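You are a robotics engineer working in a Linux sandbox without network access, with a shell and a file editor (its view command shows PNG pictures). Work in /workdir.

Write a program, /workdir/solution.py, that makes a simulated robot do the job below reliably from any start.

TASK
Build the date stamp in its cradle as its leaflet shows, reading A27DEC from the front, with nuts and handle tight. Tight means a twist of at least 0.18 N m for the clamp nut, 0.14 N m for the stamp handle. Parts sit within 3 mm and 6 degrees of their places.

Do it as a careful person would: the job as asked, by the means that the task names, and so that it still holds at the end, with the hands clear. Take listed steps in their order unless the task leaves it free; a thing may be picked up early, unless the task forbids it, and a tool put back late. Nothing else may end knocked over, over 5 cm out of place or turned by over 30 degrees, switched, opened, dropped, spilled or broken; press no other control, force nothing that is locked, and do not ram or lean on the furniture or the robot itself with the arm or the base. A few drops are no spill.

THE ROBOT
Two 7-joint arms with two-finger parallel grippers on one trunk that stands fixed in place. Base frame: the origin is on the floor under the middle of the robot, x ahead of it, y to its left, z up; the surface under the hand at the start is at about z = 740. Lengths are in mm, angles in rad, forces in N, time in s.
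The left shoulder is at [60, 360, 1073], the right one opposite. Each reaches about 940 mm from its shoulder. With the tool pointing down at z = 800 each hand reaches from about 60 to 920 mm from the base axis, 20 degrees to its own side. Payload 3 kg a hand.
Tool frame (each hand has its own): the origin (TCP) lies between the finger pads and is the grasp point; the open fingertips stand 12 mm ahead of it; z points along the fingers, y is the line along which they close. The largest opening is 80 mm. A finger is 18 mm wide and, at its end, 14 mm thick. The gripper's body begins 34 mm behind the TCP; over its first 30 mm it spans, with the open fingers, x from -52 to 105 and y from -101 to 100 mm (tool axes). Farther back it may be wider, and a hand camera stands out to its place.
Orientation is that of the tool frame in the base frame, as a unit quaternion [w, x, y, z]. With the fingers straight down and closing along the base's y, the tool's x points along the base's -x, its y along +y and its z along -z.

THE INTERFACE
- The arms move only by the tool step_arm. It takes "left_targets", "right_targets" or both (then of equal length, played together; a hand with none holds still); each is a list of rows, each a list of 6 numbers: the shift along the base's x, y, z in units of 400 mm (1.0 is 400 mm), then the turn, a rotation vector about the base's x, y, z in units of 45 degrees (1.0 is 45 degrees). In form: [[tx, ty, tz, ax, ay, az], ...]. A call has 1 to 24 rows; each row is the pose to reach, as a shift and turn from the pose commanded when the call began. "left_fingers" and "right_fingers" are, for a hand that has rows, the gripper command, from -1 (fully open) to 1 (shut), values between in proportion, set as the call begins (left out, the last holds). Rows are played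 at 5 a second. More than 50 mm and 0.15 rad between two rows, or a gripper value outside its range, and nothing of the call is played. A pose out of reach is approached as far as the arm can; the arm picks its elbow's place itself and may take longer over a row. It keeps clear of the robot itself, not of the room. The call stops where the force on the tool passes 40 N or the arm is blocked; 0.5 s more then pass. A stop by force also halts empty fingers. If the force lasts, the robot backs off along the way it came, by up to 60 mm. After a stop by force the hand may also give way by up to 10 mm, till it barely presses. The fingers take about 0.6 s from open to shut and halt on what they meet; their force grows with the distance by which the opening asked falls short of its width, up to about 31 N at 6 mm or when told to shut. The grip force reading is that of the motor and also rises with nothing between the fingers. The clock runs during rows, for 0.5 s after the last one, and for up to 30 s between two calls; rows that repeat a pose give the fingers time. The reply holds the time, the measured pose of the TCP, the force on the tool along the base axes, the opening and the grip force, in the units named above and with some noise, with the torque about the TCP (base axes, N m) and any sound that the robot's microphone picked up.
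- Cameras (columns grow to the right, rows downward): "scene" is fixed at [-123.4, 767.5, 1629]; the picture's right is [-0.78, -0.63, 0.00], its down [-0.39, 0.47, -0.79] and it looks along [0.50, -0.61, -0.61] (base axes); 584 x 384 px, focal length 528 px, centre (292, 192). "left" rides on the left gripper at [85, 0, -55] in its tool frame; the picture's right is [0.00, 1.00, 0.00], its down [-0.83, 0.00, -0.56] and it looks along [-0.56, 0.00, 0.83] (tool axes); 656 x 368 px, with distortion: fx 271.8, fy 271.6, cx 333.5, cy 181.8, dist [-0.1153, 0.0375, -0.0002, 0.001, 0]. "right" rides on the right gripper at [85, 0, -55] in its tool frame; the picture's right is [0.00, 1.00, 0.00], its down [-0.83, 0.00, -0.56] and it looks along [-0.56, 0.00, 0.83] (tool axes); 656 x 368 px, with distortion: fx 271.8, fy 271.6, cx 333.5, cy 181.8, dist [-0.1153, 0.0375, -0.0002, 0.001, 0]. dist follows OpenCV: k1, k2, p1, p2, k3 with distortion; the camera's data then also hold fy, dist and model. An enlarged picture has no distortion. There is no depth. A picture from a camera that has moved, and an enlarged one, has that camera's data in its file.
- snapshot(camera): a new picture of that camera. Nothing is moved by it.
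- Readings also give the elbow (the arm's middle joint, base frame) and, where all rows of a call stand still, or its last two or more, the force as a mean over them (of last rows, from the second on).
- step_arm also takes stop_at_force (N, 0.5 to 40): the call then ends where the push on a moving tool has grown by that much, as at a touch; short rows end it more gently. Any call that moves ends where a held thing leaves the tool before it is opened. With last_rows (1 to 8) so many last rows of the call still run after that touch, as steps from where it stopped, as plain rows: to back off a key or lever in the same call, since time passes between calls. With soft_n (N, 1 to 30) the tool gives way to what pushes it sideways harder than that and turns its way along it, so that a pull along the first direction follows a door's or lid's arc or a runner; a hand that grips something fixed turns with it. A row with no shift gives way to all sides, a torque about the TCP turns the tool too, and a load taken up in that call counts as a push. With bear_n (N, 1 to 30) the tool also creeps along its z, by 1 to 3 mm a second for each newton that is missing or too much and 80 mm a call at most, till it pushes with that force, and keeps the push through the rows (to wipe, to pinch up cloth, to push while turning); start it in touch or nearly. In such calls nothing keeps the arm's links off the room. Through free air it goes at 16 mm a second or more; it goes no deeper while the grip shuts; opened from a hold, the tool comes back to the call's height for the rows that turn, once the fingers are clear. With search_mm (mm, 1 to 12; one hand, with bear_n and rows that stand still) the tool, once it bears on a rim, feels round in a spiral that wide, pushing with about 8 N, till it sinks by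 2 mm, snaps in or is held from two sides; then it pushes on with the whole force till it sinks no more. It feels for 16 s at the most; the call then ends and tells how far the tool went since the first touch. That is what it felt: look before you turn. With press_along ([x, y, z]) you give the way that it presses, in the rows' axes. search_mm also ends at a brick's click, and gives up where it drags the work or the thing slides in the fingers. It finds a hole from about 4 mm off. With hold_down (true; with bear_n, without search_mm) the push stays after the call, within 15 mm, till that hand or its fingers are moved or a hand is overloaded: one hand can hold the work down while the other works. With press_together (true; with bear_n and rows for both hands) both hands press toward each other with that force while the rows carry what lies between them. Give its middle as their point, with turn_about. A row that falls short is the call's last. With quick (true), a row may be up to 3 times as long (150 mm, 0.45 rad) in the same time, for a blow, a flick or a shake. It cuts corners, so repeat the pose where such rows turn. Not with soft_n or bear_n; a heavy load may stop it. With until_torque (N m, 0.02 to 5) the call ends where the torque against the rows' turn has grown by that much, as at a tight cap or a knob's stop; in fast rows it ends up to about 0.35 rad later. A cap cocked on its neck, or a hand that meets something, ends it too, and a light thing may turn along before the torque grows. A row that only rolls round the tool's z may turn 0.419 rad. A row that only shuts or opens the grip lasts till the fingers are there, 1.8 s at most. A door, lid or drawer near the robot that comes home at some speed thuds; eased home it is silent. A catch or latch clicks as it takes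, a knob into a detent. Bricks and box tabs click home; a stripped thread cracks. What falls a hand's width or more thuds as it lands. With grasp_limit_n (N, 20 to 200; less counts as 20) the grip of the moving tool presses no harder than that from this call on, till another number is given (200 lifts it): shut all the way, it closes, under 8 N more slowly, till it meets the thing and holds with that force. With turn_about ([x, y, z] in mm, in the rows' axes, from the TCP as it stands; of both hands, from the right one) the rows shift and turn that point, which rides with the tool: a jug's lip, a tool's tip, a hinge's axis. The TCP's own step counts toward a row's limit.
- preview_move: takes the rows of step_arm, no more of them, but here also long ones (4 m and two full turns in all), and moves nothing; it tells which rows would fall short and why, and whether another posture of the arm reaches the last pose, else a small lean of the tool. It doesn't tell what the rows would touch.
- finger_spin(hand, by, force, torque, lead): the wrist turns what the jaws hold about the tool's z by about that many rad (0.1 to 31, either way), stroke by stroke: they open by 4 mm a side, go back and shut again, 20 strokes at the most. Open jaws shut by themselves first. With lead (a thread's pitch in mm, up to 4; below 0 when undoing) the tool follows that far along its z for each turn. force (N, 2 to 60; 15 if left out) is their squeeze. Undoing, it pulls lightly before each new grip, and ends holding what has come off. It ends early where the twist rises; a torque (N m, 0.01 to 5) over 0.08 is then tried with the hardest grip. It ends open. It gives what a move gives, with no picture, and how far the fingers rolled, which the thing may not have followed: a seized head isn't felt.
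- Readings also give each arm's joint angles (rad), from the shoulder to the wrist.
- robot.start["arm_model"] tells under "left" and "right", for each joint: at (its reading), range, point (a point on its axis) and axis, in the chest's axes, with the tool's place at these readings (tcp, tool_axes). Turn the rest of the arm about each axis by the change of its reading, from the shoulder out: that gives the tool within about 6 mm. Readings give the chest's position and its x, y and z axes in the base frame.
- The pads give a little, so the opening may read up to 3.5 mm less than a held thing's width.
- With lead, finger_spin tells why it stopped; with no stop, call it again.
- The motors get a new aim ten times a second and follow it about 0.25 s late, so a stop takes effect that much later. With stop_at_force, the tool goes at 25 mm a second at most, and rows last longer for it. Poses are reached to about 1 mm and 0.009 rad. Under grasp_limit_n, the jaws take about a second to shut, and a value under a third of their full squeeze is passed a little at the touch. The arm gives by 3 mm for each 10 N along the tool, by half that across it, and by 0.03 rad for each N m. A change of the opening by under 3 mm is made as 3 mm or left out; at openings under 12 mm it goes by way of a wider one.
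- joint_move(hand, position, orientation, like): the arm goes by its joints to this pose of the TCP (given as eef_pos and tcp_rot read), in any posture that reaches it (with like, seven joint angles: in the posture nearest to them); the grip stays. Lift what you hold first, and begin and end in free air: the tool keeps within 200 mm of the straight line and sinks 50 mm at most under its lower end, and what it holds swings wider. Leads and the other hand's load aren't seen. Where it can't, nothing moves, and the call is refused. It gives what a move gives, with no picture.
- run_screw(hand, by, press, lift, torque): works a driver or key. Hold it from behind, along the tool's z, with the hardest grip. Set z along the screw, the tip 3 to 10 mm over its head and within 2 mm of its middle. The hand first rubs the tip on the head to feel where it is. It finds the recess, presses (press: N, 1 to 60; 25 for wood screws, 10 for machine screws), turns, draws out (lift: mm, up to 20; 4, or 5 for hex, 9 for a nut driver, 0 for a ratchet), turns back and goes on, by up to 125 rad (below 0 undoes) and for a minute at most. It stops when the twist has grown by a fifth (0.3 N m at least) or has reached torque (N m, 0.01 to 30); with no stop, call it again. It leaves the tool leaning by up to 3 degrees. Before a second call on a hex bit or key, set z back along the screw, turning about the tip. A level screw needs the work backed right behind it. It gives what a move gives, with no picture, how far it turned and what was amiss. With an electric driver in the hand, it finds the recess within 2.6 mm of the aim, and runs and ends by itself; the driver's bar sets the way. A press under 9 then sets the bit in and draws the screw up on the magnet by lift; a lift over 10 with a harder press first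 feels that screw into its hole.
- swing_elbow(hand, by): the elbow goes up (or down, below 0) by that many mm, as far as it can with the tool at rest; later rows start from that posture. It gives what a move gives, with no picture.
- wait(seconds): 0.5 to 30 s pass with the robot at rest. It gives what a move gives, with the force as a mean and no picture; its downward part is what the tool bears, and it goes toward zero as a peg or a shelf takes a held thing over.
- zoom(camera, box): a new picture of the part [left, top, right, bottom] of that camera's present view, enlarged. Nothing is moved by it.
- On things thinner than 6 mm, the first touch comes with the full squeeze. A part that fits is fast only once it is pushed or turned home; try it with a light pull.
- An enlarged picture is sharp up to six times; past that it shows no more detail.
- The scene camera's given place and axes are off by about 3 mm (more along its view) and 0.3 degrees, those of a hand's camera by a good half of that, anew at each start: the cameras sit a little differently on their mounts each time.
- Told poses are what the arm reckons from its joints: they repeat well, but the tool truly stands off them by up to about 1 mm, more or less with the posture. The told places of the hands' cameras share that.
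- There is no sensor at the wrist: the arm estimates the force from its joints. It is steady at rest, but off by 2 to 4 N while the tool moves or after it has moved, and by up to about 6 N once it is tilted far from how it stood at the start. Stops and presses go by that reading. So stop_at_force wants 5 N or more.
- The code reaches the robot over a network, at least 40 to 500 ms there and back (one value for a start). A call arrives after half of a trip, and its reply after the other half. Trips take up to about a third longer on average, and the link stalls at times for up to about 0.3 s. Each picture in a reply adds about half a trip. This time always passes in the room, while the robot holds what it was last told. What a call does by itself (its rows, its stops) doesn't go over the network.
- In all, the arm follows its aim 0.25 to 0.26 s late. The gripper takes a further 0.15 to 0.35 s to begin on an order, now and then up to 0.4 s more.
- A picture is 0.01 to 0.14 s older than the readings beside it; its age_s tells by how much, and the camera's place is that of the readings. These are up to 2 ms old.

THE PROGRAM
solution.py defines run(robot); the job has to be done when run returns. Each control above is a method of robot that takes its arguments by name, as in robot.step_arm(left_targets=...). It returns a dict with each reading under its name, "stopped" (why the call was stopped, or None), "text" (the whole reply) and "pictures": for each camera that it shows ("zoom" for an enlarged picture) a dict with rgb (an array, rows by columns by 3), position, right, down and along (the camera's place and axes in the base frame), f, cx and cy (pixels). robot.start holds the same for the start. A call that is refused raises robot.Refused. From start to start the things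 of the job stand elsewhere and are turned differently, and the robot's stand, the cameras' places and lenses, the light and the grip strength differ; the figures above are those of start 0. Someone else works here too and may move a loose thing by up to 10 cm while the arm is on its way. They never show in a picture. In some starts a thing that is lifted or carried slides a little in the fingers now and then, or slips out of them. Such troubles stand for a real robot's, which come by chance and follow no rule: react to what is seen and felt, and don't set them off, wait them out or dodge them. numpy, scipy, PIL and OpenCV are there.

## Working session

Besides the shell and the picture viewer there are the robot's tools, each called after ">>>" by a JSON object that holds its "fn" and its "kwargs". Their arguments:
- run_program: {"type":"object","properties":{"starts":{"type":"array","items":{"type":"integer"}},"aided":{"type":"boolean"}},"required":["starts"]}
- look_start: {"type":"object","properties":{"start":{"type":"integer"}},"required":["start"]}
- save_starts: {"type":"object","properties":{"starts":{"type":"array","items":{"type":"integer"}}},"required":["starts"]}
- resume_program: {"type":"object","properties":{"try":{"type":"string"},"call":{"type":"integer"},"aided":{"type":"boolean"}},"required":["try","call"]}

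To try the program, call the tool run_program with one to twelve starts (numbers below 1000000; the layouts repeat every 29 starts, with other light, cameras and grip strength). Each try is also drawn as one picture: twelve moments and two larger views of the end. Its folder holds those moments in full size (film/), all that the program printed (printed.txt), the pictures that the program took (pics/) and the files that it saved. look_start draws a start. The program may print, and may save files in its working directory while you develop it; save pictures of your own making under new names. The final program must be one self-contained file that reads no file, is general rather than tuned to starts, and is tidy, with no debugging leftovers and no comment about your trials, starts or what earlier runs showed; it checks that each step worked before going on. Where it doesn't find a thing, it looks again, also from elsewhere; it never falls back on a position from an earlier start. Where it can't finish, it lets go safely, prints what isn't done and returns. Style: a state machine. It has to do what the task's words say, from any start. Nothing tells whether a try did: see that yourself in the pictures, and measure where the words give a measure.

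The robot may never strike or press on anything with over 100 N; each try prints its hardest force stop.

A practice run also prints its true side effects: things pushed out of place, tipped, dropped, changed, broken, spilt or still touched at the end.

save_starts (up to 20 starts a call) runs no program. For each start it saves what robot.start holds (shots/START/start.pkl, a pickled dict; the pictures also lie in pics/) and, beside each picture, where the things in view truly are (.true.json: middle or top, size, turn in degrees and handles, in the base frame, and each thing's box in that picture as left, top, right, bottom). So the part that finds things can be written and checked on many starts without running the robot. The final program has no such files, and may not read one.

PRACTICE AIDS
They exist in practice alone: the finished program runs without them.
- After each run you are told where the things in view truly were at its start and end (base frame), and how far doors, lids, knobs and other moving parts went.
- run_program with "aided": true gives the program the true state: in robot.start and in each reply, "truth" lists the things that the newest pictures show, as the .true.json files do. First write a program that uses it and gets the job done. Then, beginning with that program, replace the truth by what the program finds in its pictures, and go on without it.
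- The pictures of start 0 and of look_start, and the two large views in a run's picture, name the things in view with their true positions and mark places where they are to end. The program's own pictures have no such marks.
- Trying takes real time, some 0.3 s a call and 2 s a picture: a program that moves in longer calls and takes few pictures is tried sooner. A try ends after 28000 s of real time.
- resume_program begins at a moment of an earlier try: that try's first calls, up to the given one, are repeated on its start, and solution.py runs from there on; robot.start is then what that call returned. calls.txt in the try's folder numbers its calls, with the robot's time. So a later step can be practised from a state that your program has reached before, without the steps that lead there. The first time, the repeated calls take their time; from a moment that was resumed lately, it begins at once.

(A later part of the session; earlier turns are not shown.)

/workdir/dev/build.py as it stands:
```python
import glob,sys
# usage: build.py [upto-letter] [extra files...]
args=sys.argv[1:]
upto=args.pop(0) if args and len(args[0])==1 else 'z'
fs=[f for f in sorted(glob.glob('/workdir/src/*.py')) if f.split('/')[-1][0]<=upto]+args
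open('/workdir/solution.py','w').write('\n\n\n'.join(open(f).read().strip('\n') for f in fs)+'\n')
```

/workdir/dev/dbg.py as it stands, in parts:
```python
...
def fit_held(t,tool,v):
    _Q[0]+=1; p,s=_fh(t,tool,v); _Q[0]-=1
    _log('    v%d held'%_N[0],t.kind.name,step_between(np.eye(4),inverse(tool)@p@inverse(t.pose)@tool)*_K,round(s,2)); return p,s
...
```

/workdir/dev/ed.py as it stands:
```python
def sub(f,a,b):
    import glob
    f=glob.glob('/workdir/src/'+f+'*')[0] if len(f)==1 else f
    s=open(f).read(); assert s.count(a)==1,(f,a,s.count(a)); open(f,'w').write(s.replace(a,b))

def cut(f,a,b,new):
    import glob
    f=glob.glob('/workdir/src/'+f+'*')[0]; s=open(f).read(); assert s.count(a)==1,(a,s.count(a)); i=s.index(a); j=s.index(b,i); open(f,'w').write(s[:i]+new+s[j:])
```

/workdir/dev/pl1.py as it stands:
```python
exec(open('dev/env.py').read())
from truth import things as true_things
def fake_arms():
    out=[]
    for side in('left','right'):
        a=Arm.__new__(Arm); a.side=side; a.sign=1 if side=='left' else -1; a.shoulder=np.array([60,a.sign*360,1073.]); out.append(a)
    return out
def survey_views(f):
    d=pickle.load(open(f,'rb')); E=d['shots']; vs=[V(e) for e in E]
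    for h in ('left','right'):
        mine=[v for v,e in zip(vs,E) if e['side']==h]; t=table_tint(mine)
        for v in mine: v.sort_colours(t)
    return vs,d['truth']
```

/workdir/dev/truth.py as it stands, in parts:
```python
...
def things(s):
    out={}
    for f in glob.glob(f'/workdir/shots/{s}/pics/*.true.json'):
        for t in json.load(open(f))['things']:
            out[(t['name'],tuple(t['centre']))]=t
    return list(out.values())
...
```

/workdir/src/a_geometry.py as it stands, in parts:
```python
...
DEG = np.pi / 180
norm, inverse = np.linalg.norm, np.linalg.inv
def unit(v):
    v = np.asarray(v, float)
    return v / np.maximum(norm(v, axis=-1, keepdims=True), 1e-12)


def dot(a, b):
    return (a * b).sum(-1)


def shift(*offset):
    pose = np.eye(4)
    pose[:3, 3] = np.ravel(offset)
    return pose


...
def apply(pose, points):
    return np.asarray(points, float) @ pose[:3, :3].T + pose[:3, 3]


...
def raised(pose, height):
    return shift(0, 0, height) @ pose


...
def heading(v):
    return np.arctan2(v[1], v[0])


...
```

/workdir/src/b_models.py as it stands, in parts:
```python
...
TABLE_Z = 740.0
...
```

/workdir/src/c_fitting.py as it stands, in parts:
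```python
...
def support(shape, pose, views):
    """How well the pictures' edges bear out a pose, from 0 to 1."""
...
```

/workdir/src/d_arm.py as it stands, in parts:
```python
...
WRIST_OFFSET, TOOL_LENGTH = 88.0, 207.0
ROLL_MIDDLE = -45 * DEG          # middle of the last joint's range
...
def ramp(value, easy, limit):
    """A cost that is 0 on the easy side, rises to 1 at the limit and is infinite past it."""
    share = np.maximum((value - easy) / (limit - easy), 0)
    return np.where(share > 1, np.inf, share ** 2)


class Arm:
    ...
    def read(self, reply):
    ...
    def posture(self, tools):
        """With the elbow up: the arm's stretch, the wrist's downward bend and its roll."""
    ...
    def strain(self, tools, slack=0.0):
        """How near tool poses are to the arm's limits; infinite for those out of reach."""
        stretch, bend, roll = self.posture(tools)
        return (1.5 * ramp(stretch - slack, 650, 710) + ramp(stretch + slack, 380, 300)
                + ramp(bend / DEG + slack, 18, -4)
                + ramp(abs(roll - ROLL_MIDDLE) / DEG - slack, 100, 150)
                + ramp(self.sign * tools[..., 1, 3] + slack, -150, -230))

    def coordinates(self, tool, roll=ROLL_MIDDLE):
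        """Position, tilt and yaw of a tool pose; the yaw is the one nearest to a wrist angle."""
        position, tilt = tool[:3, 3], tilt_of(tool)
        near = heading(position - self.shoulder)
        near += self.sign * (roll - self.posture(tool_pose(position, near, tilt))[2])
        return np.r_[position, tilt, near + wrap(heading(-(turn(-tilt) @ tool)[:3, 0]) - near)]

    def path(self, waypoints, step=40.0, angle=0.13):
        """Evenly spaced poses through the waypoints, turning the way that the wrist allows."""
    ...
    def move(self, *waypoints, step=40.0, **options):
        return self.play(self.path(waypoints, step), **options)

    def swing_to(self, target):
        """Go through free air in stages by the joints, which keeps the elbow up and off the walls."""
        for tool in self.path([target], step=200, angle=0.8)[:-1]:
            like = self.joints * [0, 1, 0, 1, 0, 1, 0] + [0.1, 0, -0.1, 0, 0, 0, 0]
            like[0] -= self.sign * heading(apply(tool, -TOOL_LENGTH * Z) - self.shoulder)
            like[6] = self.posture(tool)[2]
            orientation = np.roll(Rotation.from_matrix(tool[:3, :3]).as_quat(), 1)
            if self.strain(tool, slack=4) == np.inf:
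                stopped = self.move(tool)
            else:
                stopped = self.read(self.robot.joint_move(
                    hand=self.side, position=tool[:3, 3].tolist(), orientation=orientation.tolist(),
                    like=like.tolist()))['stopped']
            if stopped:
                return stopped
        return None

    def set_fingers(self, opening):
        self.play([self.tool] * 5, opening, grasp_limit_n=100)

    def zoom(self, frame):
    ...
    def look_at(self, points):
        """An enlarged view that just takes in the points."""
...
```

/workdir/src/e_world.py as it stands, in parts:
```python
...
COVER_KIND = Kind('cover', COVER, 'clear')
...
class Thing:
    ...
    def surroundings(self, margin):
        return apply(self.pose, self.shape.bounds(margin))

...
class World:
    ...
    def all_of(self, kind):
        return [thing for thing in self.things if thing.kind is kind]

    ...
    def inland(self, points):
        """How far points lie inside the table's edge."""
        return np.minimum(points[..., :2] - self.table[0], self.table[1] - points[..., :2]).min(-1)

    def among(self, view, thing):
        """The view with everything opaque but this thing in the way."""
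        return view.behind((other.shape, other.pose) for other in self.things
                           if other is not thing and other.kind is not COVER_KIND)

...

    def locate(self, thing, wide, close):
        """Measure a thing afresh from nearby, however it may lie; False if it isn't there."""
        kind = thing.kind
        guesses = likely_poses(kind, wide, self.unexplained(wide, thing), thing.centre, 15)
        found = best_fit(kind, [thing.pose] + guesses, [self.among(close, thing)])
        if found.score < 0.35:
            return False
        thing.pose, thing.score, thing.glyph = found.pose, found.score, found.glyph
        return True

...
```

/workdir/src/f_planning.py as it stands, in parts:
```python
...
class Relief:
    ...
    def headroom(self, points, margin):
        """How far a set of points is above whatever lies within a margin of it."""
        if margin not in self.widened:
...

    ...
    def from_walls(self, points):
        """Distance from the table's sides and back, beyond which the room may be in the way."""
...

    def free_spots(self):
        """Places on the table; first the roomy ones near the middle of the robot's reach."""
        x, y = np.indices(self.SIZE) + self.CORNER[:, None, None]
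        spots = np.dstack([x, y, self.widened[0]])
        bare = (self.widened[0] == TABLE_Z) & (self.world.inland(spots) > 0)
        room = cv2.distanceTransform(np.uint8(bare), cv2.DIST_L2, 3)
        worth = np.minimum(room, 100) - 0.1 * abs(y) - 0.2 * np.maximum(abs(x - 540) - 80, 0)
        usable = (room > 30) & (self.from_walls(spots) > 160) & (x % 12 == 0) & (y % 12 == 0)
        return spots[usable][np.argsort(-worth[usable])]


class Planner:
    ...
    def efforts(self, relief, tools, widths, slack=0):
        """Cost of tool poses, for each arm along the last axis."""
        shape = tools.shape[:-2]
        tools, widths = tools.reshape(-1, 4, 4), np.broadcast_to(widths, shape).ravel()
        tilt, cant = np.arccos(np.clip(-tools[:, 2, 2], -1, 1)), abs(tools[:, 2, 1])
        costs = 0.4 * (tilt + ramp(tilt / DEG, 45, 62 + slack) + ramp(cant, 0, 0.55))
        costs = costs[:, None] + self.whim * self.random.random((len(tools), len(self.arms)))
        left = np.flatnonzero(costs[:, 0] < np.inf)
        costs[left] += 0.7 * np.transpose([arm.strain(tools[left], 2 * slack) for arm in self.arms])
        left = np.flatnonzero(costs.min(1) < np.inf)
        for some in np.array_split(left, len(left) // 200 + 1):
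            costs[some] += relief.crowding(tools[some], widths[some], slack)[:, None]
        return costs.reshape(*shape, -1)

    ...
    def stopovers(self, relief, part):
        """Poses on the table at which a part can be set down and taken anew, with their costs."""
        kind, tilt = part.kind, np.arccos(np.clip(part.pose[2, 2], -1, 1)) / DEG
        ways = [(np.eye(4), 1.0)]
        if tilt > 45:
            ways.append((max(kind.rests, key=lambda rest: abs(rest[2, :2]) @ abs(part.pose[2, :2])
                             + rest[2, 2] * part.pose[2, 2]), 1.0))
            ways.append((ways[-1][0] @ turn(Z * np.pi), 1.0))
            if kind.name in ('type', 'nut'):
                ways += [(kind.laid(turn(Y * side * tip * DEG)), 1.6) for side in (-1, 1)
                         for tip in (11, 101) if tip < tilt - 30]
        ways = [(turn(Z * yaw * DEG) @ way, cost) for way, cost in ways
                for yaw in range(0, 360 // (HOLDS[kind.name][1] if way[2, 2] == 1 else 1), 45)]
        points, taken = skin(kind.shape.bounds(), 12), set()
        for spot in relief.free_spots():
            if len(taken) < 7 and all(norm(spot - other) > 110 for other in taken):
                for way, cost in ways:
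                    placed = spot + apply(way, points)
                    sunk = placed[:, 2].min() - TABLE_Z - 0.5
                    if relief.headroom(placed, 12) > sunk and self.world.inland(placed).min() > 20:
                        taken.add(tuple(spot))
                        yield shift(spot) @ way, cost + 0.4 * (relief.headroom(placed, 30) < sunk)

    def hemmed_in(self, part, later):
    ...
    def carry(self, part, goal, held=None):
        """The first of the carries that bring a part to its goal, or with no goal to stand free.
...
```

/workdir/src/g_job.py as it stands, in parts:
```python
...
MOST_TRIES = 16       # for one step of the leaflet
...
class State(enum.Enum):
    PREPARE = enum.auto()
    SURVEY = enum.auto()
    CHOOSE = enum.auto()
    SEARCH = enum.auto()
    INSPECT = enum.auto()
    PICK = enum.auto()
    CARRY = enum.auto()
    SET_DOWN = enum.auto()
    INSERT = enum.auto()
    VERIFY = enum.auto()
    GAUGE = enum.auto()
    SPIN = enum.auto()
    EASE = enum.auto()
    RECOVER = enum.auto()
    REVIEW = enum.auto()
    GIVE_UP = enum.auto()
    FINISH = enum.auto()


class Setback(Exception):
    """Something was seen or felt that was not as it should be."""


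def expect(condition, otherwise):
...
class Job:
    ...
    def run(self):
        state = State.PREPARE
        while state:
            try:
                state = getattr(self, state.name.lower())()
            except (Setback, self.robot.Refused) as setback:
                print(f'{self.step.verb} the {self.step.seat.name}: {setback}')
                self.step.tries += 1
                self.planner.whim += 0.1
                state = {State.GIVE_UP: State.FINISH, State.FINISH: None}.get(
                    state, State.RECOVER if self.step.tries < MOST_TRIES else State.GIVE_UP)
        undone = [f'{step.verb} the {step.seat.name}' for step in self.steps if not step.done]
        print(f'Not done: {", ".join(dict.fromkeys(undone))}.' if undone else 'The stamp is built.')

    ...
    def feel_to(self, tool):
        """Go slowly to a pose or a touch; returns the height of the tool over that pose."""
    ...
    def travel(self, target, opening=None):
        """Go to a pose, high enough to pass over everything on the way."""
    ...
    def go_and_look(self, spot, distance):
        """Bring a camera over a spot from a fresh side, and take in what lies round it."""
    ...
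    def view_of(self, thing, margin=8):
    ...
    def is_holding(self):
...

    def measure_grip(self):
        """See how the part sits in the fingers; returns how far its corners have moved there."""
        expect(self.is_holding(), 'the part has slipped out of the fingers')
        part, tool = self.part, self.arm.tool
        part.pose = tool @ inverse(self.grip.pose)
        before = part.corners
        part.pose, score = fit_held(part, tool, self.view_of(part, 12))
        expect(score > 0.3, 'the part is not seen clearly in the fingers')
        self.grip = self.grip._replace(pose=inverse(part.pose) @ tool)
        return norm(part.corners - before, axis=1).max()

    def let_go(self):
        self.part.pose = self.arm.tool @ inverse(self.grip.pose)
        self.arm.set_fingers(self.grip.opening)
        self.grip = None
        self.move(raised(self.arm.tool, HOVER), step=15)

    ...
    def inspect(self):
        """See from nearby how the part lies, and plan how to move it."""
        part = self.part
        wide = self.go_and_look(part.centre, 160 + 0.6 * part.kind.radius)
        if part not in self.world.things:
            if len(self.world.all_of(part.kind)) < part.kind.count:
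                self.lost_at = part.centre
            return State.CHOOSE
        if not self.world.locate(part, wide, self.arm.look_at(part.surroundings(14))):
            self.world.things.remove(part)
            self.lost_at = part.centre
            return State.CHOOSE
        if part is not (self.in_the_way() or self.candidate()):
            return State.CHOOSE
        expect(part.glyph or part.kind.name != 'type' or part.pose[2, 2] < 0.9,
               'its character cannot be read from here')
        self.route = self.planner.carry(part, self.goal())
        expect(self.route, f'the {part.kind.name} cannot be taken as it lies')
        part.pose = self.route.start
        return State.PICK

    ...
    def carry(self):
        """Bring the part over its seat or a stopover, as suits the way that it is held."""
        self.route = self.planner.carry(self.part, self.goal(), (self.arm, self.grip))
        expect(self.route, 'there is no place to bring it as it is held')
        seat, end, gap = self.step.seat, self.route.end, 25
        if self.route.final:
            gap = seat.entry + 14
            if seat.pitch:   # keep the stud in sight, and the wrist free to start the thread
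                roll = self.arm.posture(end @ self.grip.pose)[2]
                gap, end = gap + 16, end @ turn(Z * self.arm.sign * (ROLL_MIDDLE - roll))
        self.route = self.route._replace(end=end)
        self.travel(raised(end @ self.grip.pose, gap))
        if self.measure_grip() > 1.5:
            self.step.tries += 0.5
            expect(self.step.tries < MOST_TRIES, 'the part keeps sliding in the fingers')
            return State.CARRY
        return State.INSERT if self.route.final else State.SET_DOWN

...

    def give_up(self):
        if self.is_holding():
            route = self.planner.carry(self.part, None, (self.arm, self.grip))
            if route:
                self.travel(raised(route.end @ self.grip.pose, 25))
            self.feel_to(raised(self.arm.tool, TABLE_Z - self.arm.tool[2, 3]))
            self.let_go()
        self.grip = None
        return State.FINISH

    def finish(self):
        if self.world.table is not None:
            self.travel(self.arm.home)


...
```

```bash
cd /workdir && cat > /tmp/e.py <<'EOF'
exec(open('dev/ed.py').read())
sub('d', "+ ramp(bend / DEG + slack, 18, -4)", "+ ramp(bend / DEG + slack, 22, 0)")
sub('d', "    def coordinates(self, tool", '''    def elbow(self, tools):
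        """About how far out to its own side the elbow may swing at tool poses."""
        hub = tools[..., :3, 3] - TOOL_LENGTH * tools[..., :3, 2] - self.shoulder
        lean = abs(dot(tools[..., :3, 2], unit(np.cross(Z, hub))))
        return self.shoulder + 0.45 * hub + 150 * self.sign * Y * lean[..., None]

    def coordinates(self, tool''')
cut('d', "    def swing_to(self, target):", "\n    def set_fingers", '''    def swing_to(self, target):
        """Go through free air in stages by the joints, which keeps the elbow up and off the walls."""
        for tool in self.path([target], step=200, angle=0.8)[:-1]:
            like = self.joints * [0, 1, 0, 1, 0, 1, 0] + [0.1, 0, -0.1, 0, 0, 0, 0]
            like[0] -= self.sign * heading(apply(tool, -TOOL_LENGTH * Z) - self.shoulder)
            like[5:] = self.posture(tool)[1:]
            stopped = self.by_joints(tool, like) if self.strain(tool, 8) < np.inf else self.move(tool)
            if stopped:
                return stopped
        return None

    def by_joints(self, tool, like):
        orientation = np.roll(Rotation.from_matrix(tool[:3, :3]).as_quat(), 1)
        try:
            return self.read(self.robot.joint_move(
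                hand=self.side, position=tool[:3, 3].tolist(), orientation=orientation.tolist(),
                like=like.tolist()))['stopped']
        except self.robot.Refused:
            return self.move(tool)
''')
sub('f', "        costs[left] += 0.7 * np.transpose([arm.strain(tools[left], 2 * slack) for arm in self.arms])\n",
'''        for k, arm in enumerate(self.arms):
            costs[left, k] += (0.7 * arm.strain(tools[left], 2 * slack)
                               + 0.4 * ramp(relief.from_walls(arm.elbow(tools[left])) + slack, 140, 90))
''')
sub('f', '''                    if relief.headroom(placed, 12) > sunk and self.world.inland(placed).min() > 20:
                        taken.add(tuple(spot))
                        yield shift(spot) @ way, cost + 0.4 * (relief.headroom(placed, 30) < sunk)
''', '''                    brink = ramp(self.world.inland(placed).min(), 110, 20)
                    if relief.headroom(placed, 12) > sunk and brink < np.inf:
                        taken.add(tuple(spot))
                        cramped = relief.headroom(placed, 30) < sunk
                        yield shift(spot) @ way, cost + 1.5 * brink + 0.4 * cramped
''')
sub('f', "        worth = np.minimum(room, 100) - 0.1 * abs(y) - 0.2 * np.maximum(abs(x - 540) - 80, 0)\n",
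'''        worth = (np.minimum(room, 80) + 0.5 * np.minimum(self.world.inland(spots), 120)
                 - 0.1 * abs(y) - 0.2 * np.maximum(abs(x - 560) - 80, 0))
''')
sub('e', "def locate(self, thing, wide, close):", "def locate(self, thing, wide, closer):")
sub('e', "[self.among(close, thing)])", "[self.among(view, thing) for view in closer])")
cut('g', "        wide = self.go_and_look(part.centre, 160 + 0.6 * part.kind.radius)\n", "            self.world.things.remove(part)\n", '''        closer = []
        for _ in range(2 if part.kind is COVER_KIND else 1):   # one view doesn't show how it leans
            wide = self.go_and_look(part.centre, 160 + 0.6 * part.kind.radius)
            closer.append(self.arm.look_at(part.surroundings(14)))
        if part not in self.world.things:
            if len(self.world.all_of(part.kind)) < part.kind.count:
                self.lost_at = part.centre
            return State.CHOOSE
        if not self.world.locate(part, wide, closer):
''')
cut('g', "    def measure_grip(self):", "\n    def let_go", '''    def measure_grip(self, trust=1.0):
        """See how the part sits in the fingers; returns how far its corners have moved there.

        What was known is kept if its support, times trust, is the better.
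        """
        expect(self.is_holding(), 'the part has slipped out of the fingers')
        part, tool = self.part, self.arm.tool
        part.pose = tool @ inverse(self.grip.pose)
        before, view = part.corners, self.view_of(part, 12)
        pose, score = fit_held(part, tool, view)
        expect(score > 0.3, 'the part is not seen clearly in the fingers')
        if score > trust * support(part.shape, part.pose, [view]):
            part.pose, self.grip = pose, self.grip._replace(pose=inverse(pose) @ tool)
        return norm(part.corners - before, axis=1).max()
''')
sub('g', "        if self.measure_grip() > 1.5:", "        if self.measure_grip(trust=1.5 if self.part.kind is COVER_KIND else 1.05) > 1.5:")
sub('g', "    GIVE_UP = enum.auto()\n", "    GIVE_UP = enum.auto()\n    RELEASE = enum.auto()\n")
sub('g', '''                state = {State.GIVE_UP: State.FINISH, State.FINISH: None}.get(
                    state, State.RECOVER if self.step.tries < MOST_TRIES else State.GIVE_UP)
''', '''                state = WINDING_UP.get(
                    state, State.RECOVER if self.step.tries < MOST_TRIES else State.GIVE_UP)
''')
sub('g', "\n\nclass Setback", "\n\nWINDING_UP = {State.GIVE_UP: State.RELEASE, State.RELEASE: State.FINISH, State.FINISH: None}\n\n\nclass Setback")
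cut('g', "    def give_up(self):", "\n    def finish", '''    def give_up(self):
        route = self.is_holding() and self.planner.carry(self.part, None, (self.arm, self.grip))
        if route:
            self.travel(raised(route.end @ self.grip.pose, 25))
        return State.RELEASE

    def release(self):
        if self.is_holding():
            self.feel_to(raised(self.arm.tool, TABLE_Z - self.arm.tool[2, 3]))
            self.let_go()
        self.grip = None
        return State.FINISH
''')
EOF
python3 /tmp/e.py; python3 dev/build.py dev/dbg.py; (OMP_NUM_THREADS=1 python3 dev/pl2.py 0 1 2 3 4 5 6 7 8 9 10 11 12 13 14 > /tmp/a.txt 2>&1 & OMP_NUM_THREADS=1 python3 dev/pl2.py 15 16 17 18 19 20 21 22 23 24 25 26 27 28 > /tmp/b.txt 2>&1; wait); cat /tmp/a.txt /tmp/b.txt | sed -E 's/ [A-Za-z0-9]:[LR] / /g; s/ [A-Za-z0-9]:[LR] / /g; s/\[[^]]*\]//'
```

```text
Still running in the background as job /tmp/bash_jobs.1000/5cc787c2a648 (pid 6050).
```

```bash
cat /tmp/bash_jobs.1000/5cc787c2a648/std{out,err}
```

```text
0  12 48s 7:L c:R3/10 h:R34/50R
1  17 51s xn:R10/10 7:RsR D:LsR E:L10/10R C:LR h:R
2  13 57s 7:L c:L h:R4/4R44/40R
3  17 62s x2:L20/20s xE:R20/20 A:LsR D:L20/20R C:RsR c:R6/0 h:R34/50R
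4  14 31s x7:R10/10s 7:R c:R h:R36/50R
5  14 20s xA:L20/20 7:L C:L10/10R c:R7/10 n:R10/10L h:R
6  14 34s A:L30/30sR D:LsR c:R5/0 h:R44/40R
7  14 30s 7:RsR C:LsR c:NONE![ 611. -374.][inf  0.] h:R20/20R
8  15 49s xn:R10/10 F:R20/20 7:L20/20sL c:L n:RL h:R36/50L
9  14 53s F:R10/10 2:LR C:L h:R15/4R44/40R
10  15 48s A:LsR E:R n:R h:R6/6R44/40R
11  15 51s x7:L20/20s 7:LsR D:LsR c:R2/0 h:R36/50R
12  14 33s x7:Ls 7:LsR C:LsL h:R
13  15 38s xE:R30/30s A:L20/20R 2:LsR C:R h:R
14  16 61s xE:Ls 7:R D:RsR E:LsR n:R20/20R h:R34/50R
15  12 46s 7:R c:R h:R34/50R
16  16 60s x:R7/0s 2:L20/20sL 7:LsR C:LsR h:R36/50R
17  18 88s x:L16/0s A:RsR D:RsR C:LsL n:R20/20R h:R16/16R44/40R
18  14 42s 7:L50/40R C:L10/10R h:R34/50R
19  16 57s xA:L20/20 7:RsR C:LsR c:Rs h:R22/16R44/40R
20  15 35s 2:L 7:L20/20R D:LsR c:Rs h:R44/40R
21  18 60s x:R11/0s xA:L30/30s xn:R20/20 A:LsL E:RsR C:LsR h:R44/40R
22  13 41s F:R10/10 A:L20/20sL E:L c:R24/0s h:R44/40R
23  14 30s x7:Rs 7:R D:L30/30sR n:R30/30L n:R10/10R h:R
24  15 56s x7:R20/20 xC:Rs 7:R c:R7/0 h:R4/4R44/40R
25  16 74s xn:R20/20 7:LsL c:R h:R16/16R44/40L
26  14 68s x7:R10/10 7:R c:R21/0s h:R22/16R44/40R
27  17 53s x:L5/0 xD:R10/10 7:L10/10sR E:R20/20sR C:L10/10sR h:R24/60R
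28  14 56s 2:L20/20R C:L h:R16/16R44/40R
```

```bash
cd /workdir && cat > /tmp/e.py <<'EOF'
exec(open('dev/ed.py').read())
sub('d', '''                + ramp(bend / DEG + slack, 22, 0)
                + ramp(abs(roll - ROLL_MIDDLE) / DEG - slack, 100, 150)
''', '''                + 4 * ramp(bend / DEG + slack, 22, -22)
                + ramp((abs(roll - ROLL_MIDDLE) - 2 * np.minimum(bend, 0)) / DEG - slack, 100, 150)
''')
EOF
python3 /tmp/e.py; python3 dev/build.py dev/dbg.py; OMP_NUM_THREADS=1 python3 dev/pl2.py 7
```

```text
7 [686. -74.] 14 37s F:R A:R 2:L 7:RsR D:R E:R C:LsR c:R28/0s n:R n:R h:R20/20R
```

>>> {"fn": "run_program", "kwargs": {"starts": [25,21,36,27,22,19,16,26]}}

```text
start 25: the program ran to its end; ended at 1400 s after 617 calls; force stops 0; side effects: stamp nut0 is still touched; picture: runs/031_start25/film.png
truly, at the start (base frame, mm): type frame middle [583.0, -117.0, 762.0], turned -63.0 degrees; letter a type middle [681.0, 203.0, 756.0], turned 152.0 degrees; figure two type middle [685.0, 452.0, 756.0], turned -105.0 degrees; figure seven type middle [558.0, 381.0, 756.0], turned 159.0 degrees; letter d type middle [540.0, 123.0, 756.0], turned -134.0 degrees; letter e type middle [610.0, 3.0, 756.0], turned -12.0 degrees; letter c type middle [834.0, 358.0, 756.0], turned 19.0 degrees; clear cover middle [714.0, -157.0, 760.0], turned -91.0 degrees; clamp nut middle [817.0, -28.0, 749.0], turned -32.0 degrees; clamp nut middle [835.0, -274.0, 749.0], turned -70.0 degrees; stamp handle middle [813.0, -182.0, 755.0], turned 4.0 degrees; figure three type middle [620.0, 310.0, 762.0], turned -90.0 degrees; figure four type middle [620.0, 270.0, 762.0], turned -90.0 degrees; figure holder middle [620.0, 290.0, 749.0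], turned -90.0 degrees; cover rest middle [682.0, -285.0, 746.0], turned -104.0 degrees; letter b type middle [740.0, 330.0, 762.0], turned -90.0 degrees
truly, at the end (base frame, mm): type frame middle [343.0, -409.0, 1037.0], turned 38.0 degrees; letter a type middle [315.0, -435.0, 1004.0], turned 38.0 degrees; figure two type middle [328.0, -425.0, 1014.0], turned 38.0 degrees; figure seven type middle [341.0, -414.0, 1023.0], turned 38.0 degrees; letter d type middle [355.0, -403.0, 1033.0], turned 38.0 degrees; letter e type middle [368.0, -393.0, 1043.0], turned 38.0 degrees; letter c type middle [382.0, -382.0, 1052.0], turned 38.0 degrees; clear cover middle [334.0, -409.0, 1048.0], turned -142.0 degrees; clamp nut middle [379.0, -370.0, 1091.0], turned -153.0 degrees; clamp nut middle [279.0, -448.0, 1019.0], turned -44.0 degrees; stamp handle middle [813.0, -184.0, 755.0], turned -50.0 degrees; figure three type middle [620.0, 310.0, 762.0], turned -90.0 degrees; figure four type middle [620.0, 270.0, 762.0], turned -90.0 degrees; figure holder middle [620.0, 290.0, 749.0], turned -90.0 degrees
tighten the left clamp nut: the frame is not seen in its place
tighten the left clamp nut: the frame is not seen in its place
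tighten the left clamp nut: the frame is not seen in its place
tighten the left clamp nut: the frame is not seen in its place
tighten the left clamp nut: the frame is not seen in its place
tighten the left clamp nut: the frame is not seen in its place
tighten the left clamp nut: the frame is not seen in its place
Not done: tighten the left clamp nut, fit the stamp handle, run down the stamp handle, tighten the stamp handle.

start 21: the program ran to its end; ended at 1749 s after 803 calls; force stops 0; side effects: none; picture: runs/031_start21/film.png
truly, at the start (base frame, mm): type frame middle [590.0, -261.0, 762.0], turned 95.0 degrees; letter a type middle [816.0, 11.0, 756.0], turned 93.0 degrees; figure two type middle [549.0, 290.0, 756.0], turned 54.0 degrees; figure seven type middle [537.0, 141.0, 756.0], turned 15.0 degrees; letter d type middle [546.0, -5.0, 756.0], turned 26.0 degrees; letter e type middle [606.0, -20.0, 756.0], turned 68.0 degrees; letter c type middle [807.0, 265.0, 756.0], turned -172.0 degrees; clear cover middle [679.0, -138.0, 759.0], turned 104.0 degrees; clamp nut middle [812.0, -127.0, 749.0], turned -91.0 degrees; clamp nut middle [813.0, -343.0, 749.0], turned 46.0 degrees; stamp handle middle [715.0, -437.0, 755.0], turned 70.0 degrees; cover rest middle [668.0, -235.0, 746.0], turned -98.0 degrees; figure three type middle [620.0, 260.0, 762.0], turned -90.0 degrees; figure four type middle [620.0, 220.0, 762.0], turned -90.0 degrees; figure holder middle [620.0, 240.0, 749.0], turned -90.0 degrees; letter b type middle [740.0, 280.0, 762.0], turned -90.0 degrees
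truly, at the end (base frame, mm): type frame middle [735.0, -26.0, 782.0], turned 90.0 degrees; letter a type middle [735.0, 23.0, 772.0], turned -90.0 degrees; figure two type middle [735.0, 4.0, 772.0], turned -90.0 degrees; figure seven type middle [735.0, -16.0, 772.0], turned -90.0 degrees; letter d type middle [735.0, -35.0, 772.0], turned -90.0 degrees; letter e type middle [735.0, -55.0, 772.0], turned -90.0 degrees; letter c type middle [735.0, -74.0, 772.0], turned -90.0 degrees; clear cover middle [735.0, -26.0, 796.0], turned 90.0 degrees; clamp nut middle [735.0, 47.0, 805.0], turned 159.0 degrees; clamp nut middle [735.0, -99.0, 804.0], turned -17.0 degrees; stamp handle middle [735.0, -26.0, 832.0], turned -11.0 degrees; figure three type middle [620.0, 260.0, 762.0], turned -90.0 degrees; figure four type middle [620.0, 220.0, 762.0], turned -90.0 degrees; figure holder middle [620.0, 240.0, 749.0], turned -90.0 degrees
fit the type E: stopped (right hand): the held thing left the tool; the commanded pose is now the measured one
fit the type E: stopped in row 5 (right hand): the held thing left the tool; the commanded pose is now the measured one
The stamp is built.

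start 36: the program ran to its end; ended at 1456 s after 612 calls; force stops 0; side effects: none; picture: runs/031_start36/film.png
truly, at the start (base frame, mm): type frame middle [586.0, -160.0, 762.0], turned -89.0 degrees; letter a type middle [591.0, 22.0, 756.0], turned -117.0 degrees; figure two type middle [560.0, 334.0, 756.0], turned -93.0 degrees; figure seven type middle [563.0, 64.0, 756.0], turned 83.0 degrees; letter d type middle [539.0, -67.0, 756.0], turned 1.0 degrees; letter e type middle [496.0, -7.0, 756.0], turned 42.0 degrees; letter c type middle [715.0, 361.0, 756.0], turned 115.0 degrees; clear cover middle [611.0, -374.0, 756.0], turned -97.0 degrees; clamp nut middle [695.0, -240.0, 749.0], turned -71.0 degrees; clamp nut middle [736.0, -337.0, 749.0], turned -150.0 degrees; stamp handle middle [859.0, -409.0, 776.0], turned -56.0 degrees; figure four type middle [570.0, 170.0, 762.0], turned -90.0 degrees; figure three type middle [570.0, 210.0, 762.0], turned -90.0 degrees; letter b type middle [690.0, 230.0, 762.0], turned -90.0 degrees; figure holder middle [570.0, 190.0, 749.0], turned -90.0 degrees; letter holder middle [690.0, 190.0, 749.0], turned -90.0 degrees
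truly, at the end (base frame, mm): type frame middle [685.0, -75.0, 782.0], turned -90.0 degrees; letter a type middle [685.0, -26.0, 772.0], turned -90.0 degrees; figure two type middle [685.0, -46.0, 772.0], turned -90.0 degrees; figure seven type middle [685.0, -65.0, 772.0], turned -90.0 degrees; letter d type middle [685.0, -85.0, 772.0], turned -90.0 degrees; letter e type middle [685.0, -104.0, 772.0], turned -90.0 degrees; letter c type middle [686.0, -124.0, 772.0], turned -90.0 degrees; clear cover middle [685.0, -75.0, 796.0], turned -90.0 degrees; clamp nut middle [685.0, -148.0, 805.0], turned -59.0 degrees; clamp nut middle [685.0, -2.0, 805.0], turned -117.0 degrees; stamp handle middle [685.0, -75.0, 832.0], turned 60.0 degrees; figure three type middle [570.0, 210.0, 762.0], turned -90.0 degrees; figure four type middle [570.0, 170.0, 762.0], turned -90.0 degrees; figure holder middle [570.0, 190.0, 749.0], turned -90.0 degrees; cover rest middle [647.0, -331.0, 746.0], turned -89.0 degrees
fit the clear cover: the cover cannot be taken as it lies
The stamp is built.

start 27: the program ran to its end; ended at 1549 s after 717 calls; force stops 0; side effects: none; picture: runs/031_start27/film.png
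truly, at the start (base frame, mm): type frame middle [592.0, -234.0, 762.0], turned 126.0 degrees; letter a type middle [633.0, 60.0, 756.0], turned -159.0 degrees; figure two type middle [557.0, 105.0, 756.0], turned 170.0 degrees; figure seven type middle [623.0, 396.0, 756.0], turned -18.0 degrees; letter d type middle [802.0, -89.0, 756.0], turned 55.0 degrees; letter e type middle [684.0, 121.0, 756.0], turned 100.0 degrees; letter c type middle [797.0, 172.0, 756.0], turned -143.0 degrees; clear cover middle [632.0, -57.0, 755.0], turned 130.0 degrees; clamp nut middle [731.0, -228.0, 749.0], turned -91.0 degrees; clamp nut middle [804.0, -325.0, 749.0], turned 54.0 degrees; stamp handle middle [804.0, -460.0, 755.0], turned 160.0 degrees; figure four type middle [620.0, 170.0, 762.0], turned -90.0 degrees; figure three type middle [620.0, 210.0, 762.0], turned -90.0 degrees; figure holder middle [620.0, 190.0, 749.0], turned -90.0 degrees; letter b type middle [740.0, 230.0, 762.0], turned -90.0 degrees; letter holder middle [740.0, 190.0, 749.0], turned -90.0 degrees
truly, at the end (base frame, mm): type frame middle [735.0, -75.0, 782.0], turned 90.0 degrees; letter a type middle [735.0, -27.0, 772.0], turned -90.0 degrees; figure two type middle [735.0, -46.0, 772.0], turned -90.0 degrees; figure seven type middle [735.0, -66.0, 772.0], turned -90.0 degrees; letter d type middle [735.0, -85.0, 772.0], turned -90.0 degrees; letter e type middle [735.0, -105.0, 772.0], turned -90.0 degrees; letter c type middle [735.0, -124.0, 772.0], turned -90.0 degrees; clear cover middle [735.0, -75.0, 796.0], turned 90.0 degrees; clamp nut middle [735.0, -148.0, 805.0], turned -117.0 degrees; clamp nut middle [735.0, -2.0, 805.0], turned 171.0 degrees; stamp handle middle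 [735.0, -75.0, 832.0], turned 3.0 degrees; figure three type middle [620.0, 210.0, 762.0], turned -90.0 degrees
The stamp is built.

start 22: the program ran to its end; ended at 1396 s after 572 calls; force stops 0; side effects: none; picture: runs/031_start22/film.png
truly, at the start (base frame, mm): type frame middle [439.0, -330.0, 762.0], turned -55.0 degrees; letter a type middle [746.0, 193.0, 756.0], turned -129.0 degrees; figure two type middle [678.0, 111.0, 756.0], turned -79.0 degrees; figure seven type middle [449.0, -180.0, 756.0], turned -8.0 degrees; letter d type middle [669.0, 343.0, 756.0], turned 55.0 degrees; letter e type middle [511.0, 355.0, 756.0], turned 87.0 degrees; letter c type middle [392.0, 33.0, 756.0], turned 46.0 degrees; clear cover middle [567.0, -368.0, 755.0], turned 72.0 degrees; clamp nut middle [622.0, -207.0, 749.0], turned -118.0 degrees; clamp nut middle [669.0, -340.0, 749.0], turned -162.0 degrees; stamp handle middle [733.0, -380.0, 755.0], turned 101.0 degrees; letter b type middle [590.0, 280.0, 762.0], turned -90.0 degrees; letter holder middle [590.0, 240.0, 749.0], turned -90.0 degrees; cover rest middle [550.0, -245.0, 746.0], turned -92.0 degrees; figure four type middle [470.0, 220.0, 762.0], turned -90.0 degrees; figure three type middle [470.0, 260.0, 762.0], turned -90.0 degrees
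truly, at the end (base frame, mm): type frame middle [585.0, -25.0, 782.0], turned -90.0 degrees; letter a type middle [584.0, 23.0, 772.0], turned -90.0 degrees; figure two type middle [585.0, 4.0, 772.0], turned -90.0 degrees; figure seven type middle [585.0, -15.0, 772.0], turned -90.0 degrees; letter d type middle [585.0, -35.0, 772.0], turned -90.0 degrees; letter e type middle [585.0, -54.0, 772.0], turned -90.0 degrees; letter c type middle [585.0, -74.0, 772.0], turned -90.0 degrees; clear cover middle [585.0, -26.0, 796.0], turned 90.0 degrees; clamp nut middle [585.0, -98.0, 805.0], turned -50.0 degrees; clamp nut middle [585.0, 48.0, 805.0], turned -102.0 degrees; stamp handle middle [585.0, -26.0, 832.0], turned 147.0 degrees; figure three type middle [470.0, 260.0, 762.0], turned -90.0 degrees; figure four type middle [470.0, 220.0, 762.0], turned -90.0 degrees; figure holder middle [470.0, 240.0, 749.0], turned -90.0 degrees; letter b type middle [590.0, 280.0, 762.0], turned -90.0 degrees; cover rest middle [550.0, -245.0, 746.0], turned -92.0 degrees
The stamp is built.

start 19: the program ran to its end; ended at 1548 s after 700 calls; force stops 0; side effects: none; picture: runs/031_start19/film.png
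truly, at the start (base frame, mm): type frame middle [624.0, -140.0, 762.0], turned -51.0 degrees; letter a type middle [821.0, 54.0, 756.0], turned -29.0 degrees; figure two type middle [617.0, -27.0, 756.0], turned -86.0 degrees; figure seven type middle [605.0, 75.0, 756.0], turned 79.0 degrees; letter d type middle [616.0, 131.0, 756.0], turned -71.0 degrees; letter e type middle [678.0, 143.0, 756.0], turned -48.0 degrees; letter c type middle [739.0, 415.0, 756.0], turned 141.0 degrees; clear cover middle [612.0, -397.0, 748.0], turned -29.0 degrees; clamp nut middle [734.0, -197.0, 749.0], turned 19.0 degrees; clamp nut middle [737.0, -364.0, 749.0], turned 114.0 degrees; stamp handle middle [830.0, -468.0, 755.0], turned -65.0 degrees; cover rest middle [642.0, -322.0, 746.0], turned -86.0 degrees; figure four type middle [620.0, 220.0, 762.0], turned -90.0 degrees; figure three type middle [620.0, 260.0, 762.0], turned -90.0 degrees; figure holder middle [620.0, 240.0, 749.0], turned -90.0 degrees; letter b type middle [740.0, 280.0, 762.0], turned -90.0 degrees
truly, at the end (base frame, mm): type frame middle [735.0, -25.0, 782.0], turned -90.0 degrees; letter a type middle [735.0, 24.0, 772.0], turned -90.0 degrees; figure two type middle [735.0, 4.0, 772.0], turned -90.0 degrees; figure seven type middle [735.0, -15.0, 772.0], turned -90.0 degrees; letter d type middle [735.0, -35.0, 772.0], turned -90.0 degrees; letter e type middle [735.0, -54.0, 772.0], turned -90.0 degrees; letter c type middle [735.0, -74.0, 772.0], turned -90.0 degrees; clear cover middle [735.0, -25.0, 796.0], turned 90.0 degrees; clamp nut middle [735.0, -98.0, 805.0], turned 73.0 degrees; clamp nut middle [735.0, 48.0, 805.0], turned 154.0 degrees; stamp handle middle [735.0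, -25.0, 832.0], turned -11.0 degrees; figure three type middle [620.0, 260.0, 762.0], turned -90.0 degrees; figure four type middle [620.0, 220.0, 762.0], turned -90.0 degrees; cover rest middle [642.0, -322.0, 746.0], turned -86.0 degrees; figure holder middle [620.0, 240.0, 749.0], turned -90.0 degrees
The stamp is built.

start 16: the program ran to its end; ended at 1424 s after 665 calls; force stops 0; side effects: none; picture: runs/031_start16/film.png
truly, at the start (base frame, mm): type frame middle [597.0, -383.0, 762.0], turned 83.0 degrees; letter a type middle [820.0, 160.0, 756.0], turned 67.0 degrees; figure two type middle [849.0, 369.0, 756.0], turned 118.0 degrees; figure seven type middle [682.0, 180.0, 756.0], turned 134.0 degrees; letter d type middle [569.0, 31.0, 756.0], turned 1.0 degrees; letter e type middle [672.0, 350.0, 756.0], turned -149.0 degrees; letter c type middle [535.0, 378.0, 756.0], turned 171.0 degrees; clear cover middle [679.0, -5.0, 759.0], turned -34.0 degrees; clamp nut middle [748.0, -190.0, 749.0], turned 114.0 degrees; clamp nut middle [798.0, -232.0, 749.0], turned -91.0 degrees; stamp handle middle [843.0, -422.0, 755.0], turned 160.0 degrees; figure three type middle [620.0, 260.0, 762.0], turned -90.0 degrees; figure four type middle [620.0, 220.0, 762.0], turned -90.0 degrees; figure holder middle [620.0, 240.0, 749.0], turned -90.0 degrees; letter b type middle [740.0, 280.0, 762.0], turned -90.0 degrees; letter holder middle [740.0, 240.0, 749.0], turned -90.0 degrees
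truly, at the end (base frame, mm): type frame middle [735.0, -26.0, 782.0], turned 90.0 degrees; letter a type middle [734.0, 23.0, 772.0], turned -90.0 degrees; figure two type middle [734.0, 4.0, 772.0], turned -90.0 degrees; figure seven type middle [734.0, -16.0, 772.0], turned -90.0 degrees; letter d type middle [734.0, -35.0, 772.0], turned -90.0 degrees; letter e type middle [735.0, -55.0, 772.0], turned -90.0 degrees; letter c type middle [734.0, -74.0, 772.0], turned -90.0 degrees; clear cover middle [734.0, -25.0, 796.0], turned -90.0 degrees; clamp nut middle [735.0, -99.0, 806.0], turned -166.0 degrees; clamp nut middle [735.0, 47.0, 812.0], turned 107.0 degrees; stamp handle middle [843.0, -422.0, 755.0], turned 160.0 degrees; figure three type middle [620.0, 260.0, 762.0], turned -90.0 degrees; figure four type middle [620.0, 220.0, 762.0], turned -90.0 degrees; figure holder middle [620.0, 240.0, 749.0], turned -90.0 degrees
fit the left clamp nut: stopped in row 5 (right hand): the held thing left the tool; the commanded pose is now the measured one
fit the left clamp nut: it did not go home
fit the left clamp nut: stopped (right hand): the held thing left the tool; the commanded pose is now the measured one
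Not done: fit the left clamp nut, run down the left clamp nut, tighten the left clamp nut, fit the stamp handle, run down the stamp handle, tighten the stamp handle.

start 26: the program ran to its end; ended at 1482 s after 583 calls; force stops 0; side effects: none; picture: runs/031_start26/film.png
truly, at the start (base frame, mm): type frame middle [553.0, -139.0, 762.0], turned -118.0 degrees; letter a type middle [751.0, 190.0, 756.0], turned -111.0 degrees; figure two type middle [577.0, 108.0, 756.0], turned 23.0 degrees; figure seven type middle [789.0, -71.0, 756.0], turned 29.0 degrees; letter d type middle [488.0, 13.0, 756.0], turned 64.0 degrees; letter e type middle [766.0, 96.0, 756.0], turned 57.0 degrees; letter c type middle [631.0, 154.0, 756.0], turned 48.0 degrees; clear cover middle [685.0, -263.0, 754.0], turned 79.0 degrees; clamp nut middle [776.0, -207.0, 749.0], turned 178.0 degrees; clamp nut middle [782.0, -312.0, 749.0], turned -85.0 degrees; stamp handle middle [851.0, -346.0, 755.0], turned 53.0 degrees; figure four type middle [570.0, 220.0, 762.0], turned -90.0 degrees; figure three type middle [570.0, 260.0, 762.0], turned -90.0 degrees; figure holder middle [570.0, 240.0, 749.0], turned -90.0 degrees; letter b type middle [690.0, 280.0, 762.0], turned -90.0 degrees; letter holder middle [690.0, 240.0, 749.0], turned -90.0 degrees
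truly, at the end (base frame, mm): type frame middle [685.0, -25.0, 782.0], turned -90.0 degrees; letter a type middle [685.0, 24.0, 772.0], turned -90.0 degrees; figure two type middle [685.0, 5.0, 772.0], turned -90.0 degrees; figure seven type middle [685.0, -15.0, 772.0], turned -90.0 degrees; letter d type middle [685.0, -35.0, 772.0], turned -90.0 degrees; letter e type middle [685.0, -54.0, 772.0], turned -90.0 degrees; letter c type middle [685.0, -74.0, 772.0], turned -90.0 degrees; clear cover middle [685.0, -25.0, 796.0], turned 90.0 degrees; clamp nut middle [685.0, -98.0, 805.0], turned -98.0 degrees; clamp nut middle [685.0, 48.0, 805.0], turned -41.0 degrees; stamp handle middle [685.0, -25.0, 832.0], turned -16.0 degrees; figure three type middle [570.0, 260.0, 762.0], turned -90.0 degrees; figure four type middle [570.0, 220.0, 762.0], turned -90.0 degrees; figure holder middle [570.0, 240.0, 749.0], turned -90.0 degrees; cover rest middle [629.0, -312.0, 746.0], turned -104.0 degrees
The stamp is built.
```

```bash
cd /workdir; sed -n '/GAUGE tighten left/,$p' runs/031_start25/trace.txt | cut -c1-250 | head -32; echo ==== ; sed -n '/INSPECT fit left clamp/,$p' runs/031_start16/trace.txt | sed 's/np.float64//' | cut -c1-190 | head -62
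```

```text
1074 GAUGE tighten left clamp nut left 0.5
    v132 frame [-0.03 -0.   -0.05  0.    0.    0.04] 0.77
    v133 nut [ 0.06  0.02  0.08 -0.02 -0.02 -0.37] 0.84
    v133 nut [ 0.02  0.01  0.14 -0.07 -0.04  9.47] 0.76
    seat left clamp nut True [ 0.02 -0.05  1.67]
1077 SPIN tighten left clamp nut left 1.5
    feel [-0.31  0.35 -0.03  0.    0.    0.  ]
    feel [-0.01 -0.05 -0.03  0.    0.    0.  ]
      ELBOW left [364.1, 338.9, 1190.1] [-0.09  0.99  0.62  1.41 -0.64  0.94 -3.22] [733.9  96.4 812.8]
      R fingers rolled: 3.91 | strokes: 2 open 38.9
1093 GAUGE tighten right clamp nut left 1.5
      ELBOW left [355.1, 342.1, 1212.0] [-0.11  0.92  0.65  1.42 -0.61  1.   -3.23] [733.8  96.8 854.6]
    v134 frame [ 0.41  0.76  0.33 -0.   -0.   -0.06] 0.77
    v135 nut [-0.    0.04 -0.07  0.01 -0.02 -0.73] 0.8
    v135 nut [-0.08  0.    0.02 -0.05 -0.03 11.2 ] 0.76
    seat right clamp nut True [-0.04  0.03  1.22]
1114 SPIN tighten right clamp nut right 2.5
    feel [ 0.79  0.04  0.09  0.11  0.   -0.34]
    feel [-0.61 -0.56  0.39  0.11  0.    0.23]
      R fingers rolled: 3.683 | strokes: 3 open 41.2
1140 GAUGE tighten left clamp nut right 2.5
      ELBOW right [192.9, -221.8, 1337.0] [ 1.12  0.42 -0.81  2.02  0.41  0.86  0.43] [ 616.6 -156.1  936.1]
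    v136 frame [-0.15 -1.1  -0.09  0.    0.    0.03] 0.77
    v137 nut [-0.03  0.04 -0.21  0.02  0.02 -9.9 ] 0.73
    v137 nut [ 0.07  0.06 -0.33 -0.    0.03 -0.26] 0.81
    seat left clamp nut True [0.09 0.   0.56]
1158 SPIN tighten left clamp nut left 3.5
    feel [ 0.    0.44 -0.26 -0.11  0.    0.46]
    feel [ 0.3   0.04  0.24  0.46  0.23 -0.11]
      R fingers rolled: 2.356 | strokes: 2 open 39.9
1174 GAUGE tighten right clamp nut left 3.5
    v138 frame [ 0.36  1.49  0.47 -0.   -0.   -0.09] 0.74
====
977 INSPECT fit left clamp nut right 0.5
    v119 locate True nut None [ 797.9 -232.1  740.3   14.5    0. ] 0.74
    plan ('right', 26, 'lean', (0.0), '[ 0.  0. 16.]', 'tilts', [0, 0], '[735.4  47.6 796.4  89.8   0.1]', True) 0s
983 PICK fit left clamp nut right 0.5
    v120 nut [-0.11  0.14  0.2   0.    0.   -0.19] 0.79
    feel [ 0.63  0.06 -0.5   0.23  0.03 -0.15]
    feel [-0.27 -0.74  0.2  -0.07 -0.36 -0.15]
    shut 25.5 28.6
      R stopped in row 5 (right hand): the held thing left the tool; the commanded pose is now the measured one open 0.0
  !! stopped in row 5 (right hand): the held thing left the tool; the commanded pose is now the measured one open 0.0 [ 797.2 -232.1  796.2 -165.9  179.7]
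999 RECOVER fit left clamp nut right 1.5
1005 SEARCH fit left clamp nut right 2.0
    v121 new nut None [ 815.7 -192.   740.    15.4    0. ] 0.73
1013 INSPECT fit left clamp nut right 2.5
    v123 locate True nut None [ 815.4 -189.6  735.6    3.2    0. ] 0.65
    plan ('right', 26, 'lean', (0.0), '[ 0.  0. 18.]', 'tilts', [0, 0], '[735.4  47.6 796.4 179.8   0.1]', True) 1s
1018 PICK fit left clamp nut right 2.5
    v124 nut [ 0.31  0.86 -0.92  0.    0.    0.48] 0.67
    feel [-0.17 -0.37  0.25 -0.12  0.11 -0.45]
    feel [ 0.13 -0.07 -0.35  0.24 -0.22  0.59]
    shut 26.2 27.3
    v125 held nut [-0.18 -0.03  0.09 -0.01  0.03  0.01] 0.59
1039 CARRY fit left clamp nut right 2.5
    plan ('right', 26, 'lean', (0.0), '[-0.18  0.03 18.09]', 'tilts', [0, 0], '[735.4  47.6 796.4  -0.2   0.1]', True) 0s
    v126 held nut [-0.03  0.01  0.06  0.   -0.01  0.  ] 0.6
1047 INSERT fit left clamp nut right 2.5
    v127 frame [-0.41  0.27 -0.37  0.   -0.   -0.04] 0.67
    feel [-0.05 -0.18 -0.13 -0.05 -0.06 -0.09]
    feel [ 0.25  0.42 -0.83 -0.12  0.03 -0.02]
  !! it did not go home open 26.2 [ 735.2   48.1  815.6 -103.9  179.8]
1053 RECOVER fit left clamp nut right 3.5
1057 CARRY fit left clamp nut right 3.5
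    plan ('right', 26, 'lean', (0.0), '[-0.18  0.03 18.09]', 'tilts', [0, 0], '[735.   47.8 796.   29.7   0.1]', True) 0s
    v128 held nut [  2.48  -0.02   0.78   0.   -14.05  -0.45] 0.54
1061 CARRY fit left clamp nut right 4.0
    plan ('right', 26, 'lean', (14.0), '[ 2.42  0.02 18.24]', 'tilts', [0, 14], '[ 612. -120.  740.  150.    0.]', False) 2s
      R stopped (right hand): the held thing left the tool; the commanded pose is now the measured one open 0.0
  !! stopped (right hand): the held thing left the tool; the commanded pose is now the measured one open 0.0 [730.3 -13.1 835.9 -94.9 176.8]
1066 RECOVER fit left clamp nut right 5.0
1070 SEARCH fit left clamp nut right 5.5
    v129 new nut None [768.3  92.3 740.   -0.1   0. ] 0.61
1078 INSPECT fit left clamp nut right 6.0
    v131 locate False nut None [768.3  92.3 740.   -0.1   0. ] 0.61
1098 SEARCH fit left clamp nut left 6.5
    v132 new nut None [695.4  -3.8 740.   15.5   0. ] 0.53
1110 INSPECT fit left clamp nut left 7.0
    v134 locate False nut None [695.4  -3.8 740.   15.5   0. ] 0.53
1123 SEARCH fit left clamp nut left 7.5
    v136 new nut None [787.5  63.7 740.    0.7   0. ] 0.59
1142 INSPECT fit left clamp nut left 8.0
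    v138 locate False nut None [787.5  63.7 740.    0.7   0. ] 0.59
1153 SEARCH fit left clamp nut left 8.5
      ELBOW right [36.0, -419.9, 1393.1] [ 0.63 -0.4  -0.43  2.5  -0.16  0.96 -0.33] [ 482.3 -275.6 1058.2]
    v139 new nut None [692.1  78.2 740.   -0.    0. ] 0.48
1174 INSPECT fit left clamp nut right 9.0
    v141 locate False nut None [692.1  78.2 740.   -0.    0. ] 0.48
1187 SEARCH fit left clamp nut right 9.5
    v142 new nut None [828.2  16.3 740.   14.8   0. ] 0.43
1192 INSPECT fit left clamp nut right 10.0
    v143 gone nut None [828.2  16.3 740.   14.8   0. ]
    v143 new nut None [716.8 102.7 740.   -0.    0. ] 0.39
1213 INSPECT fit left clamp nut left 10.5
```

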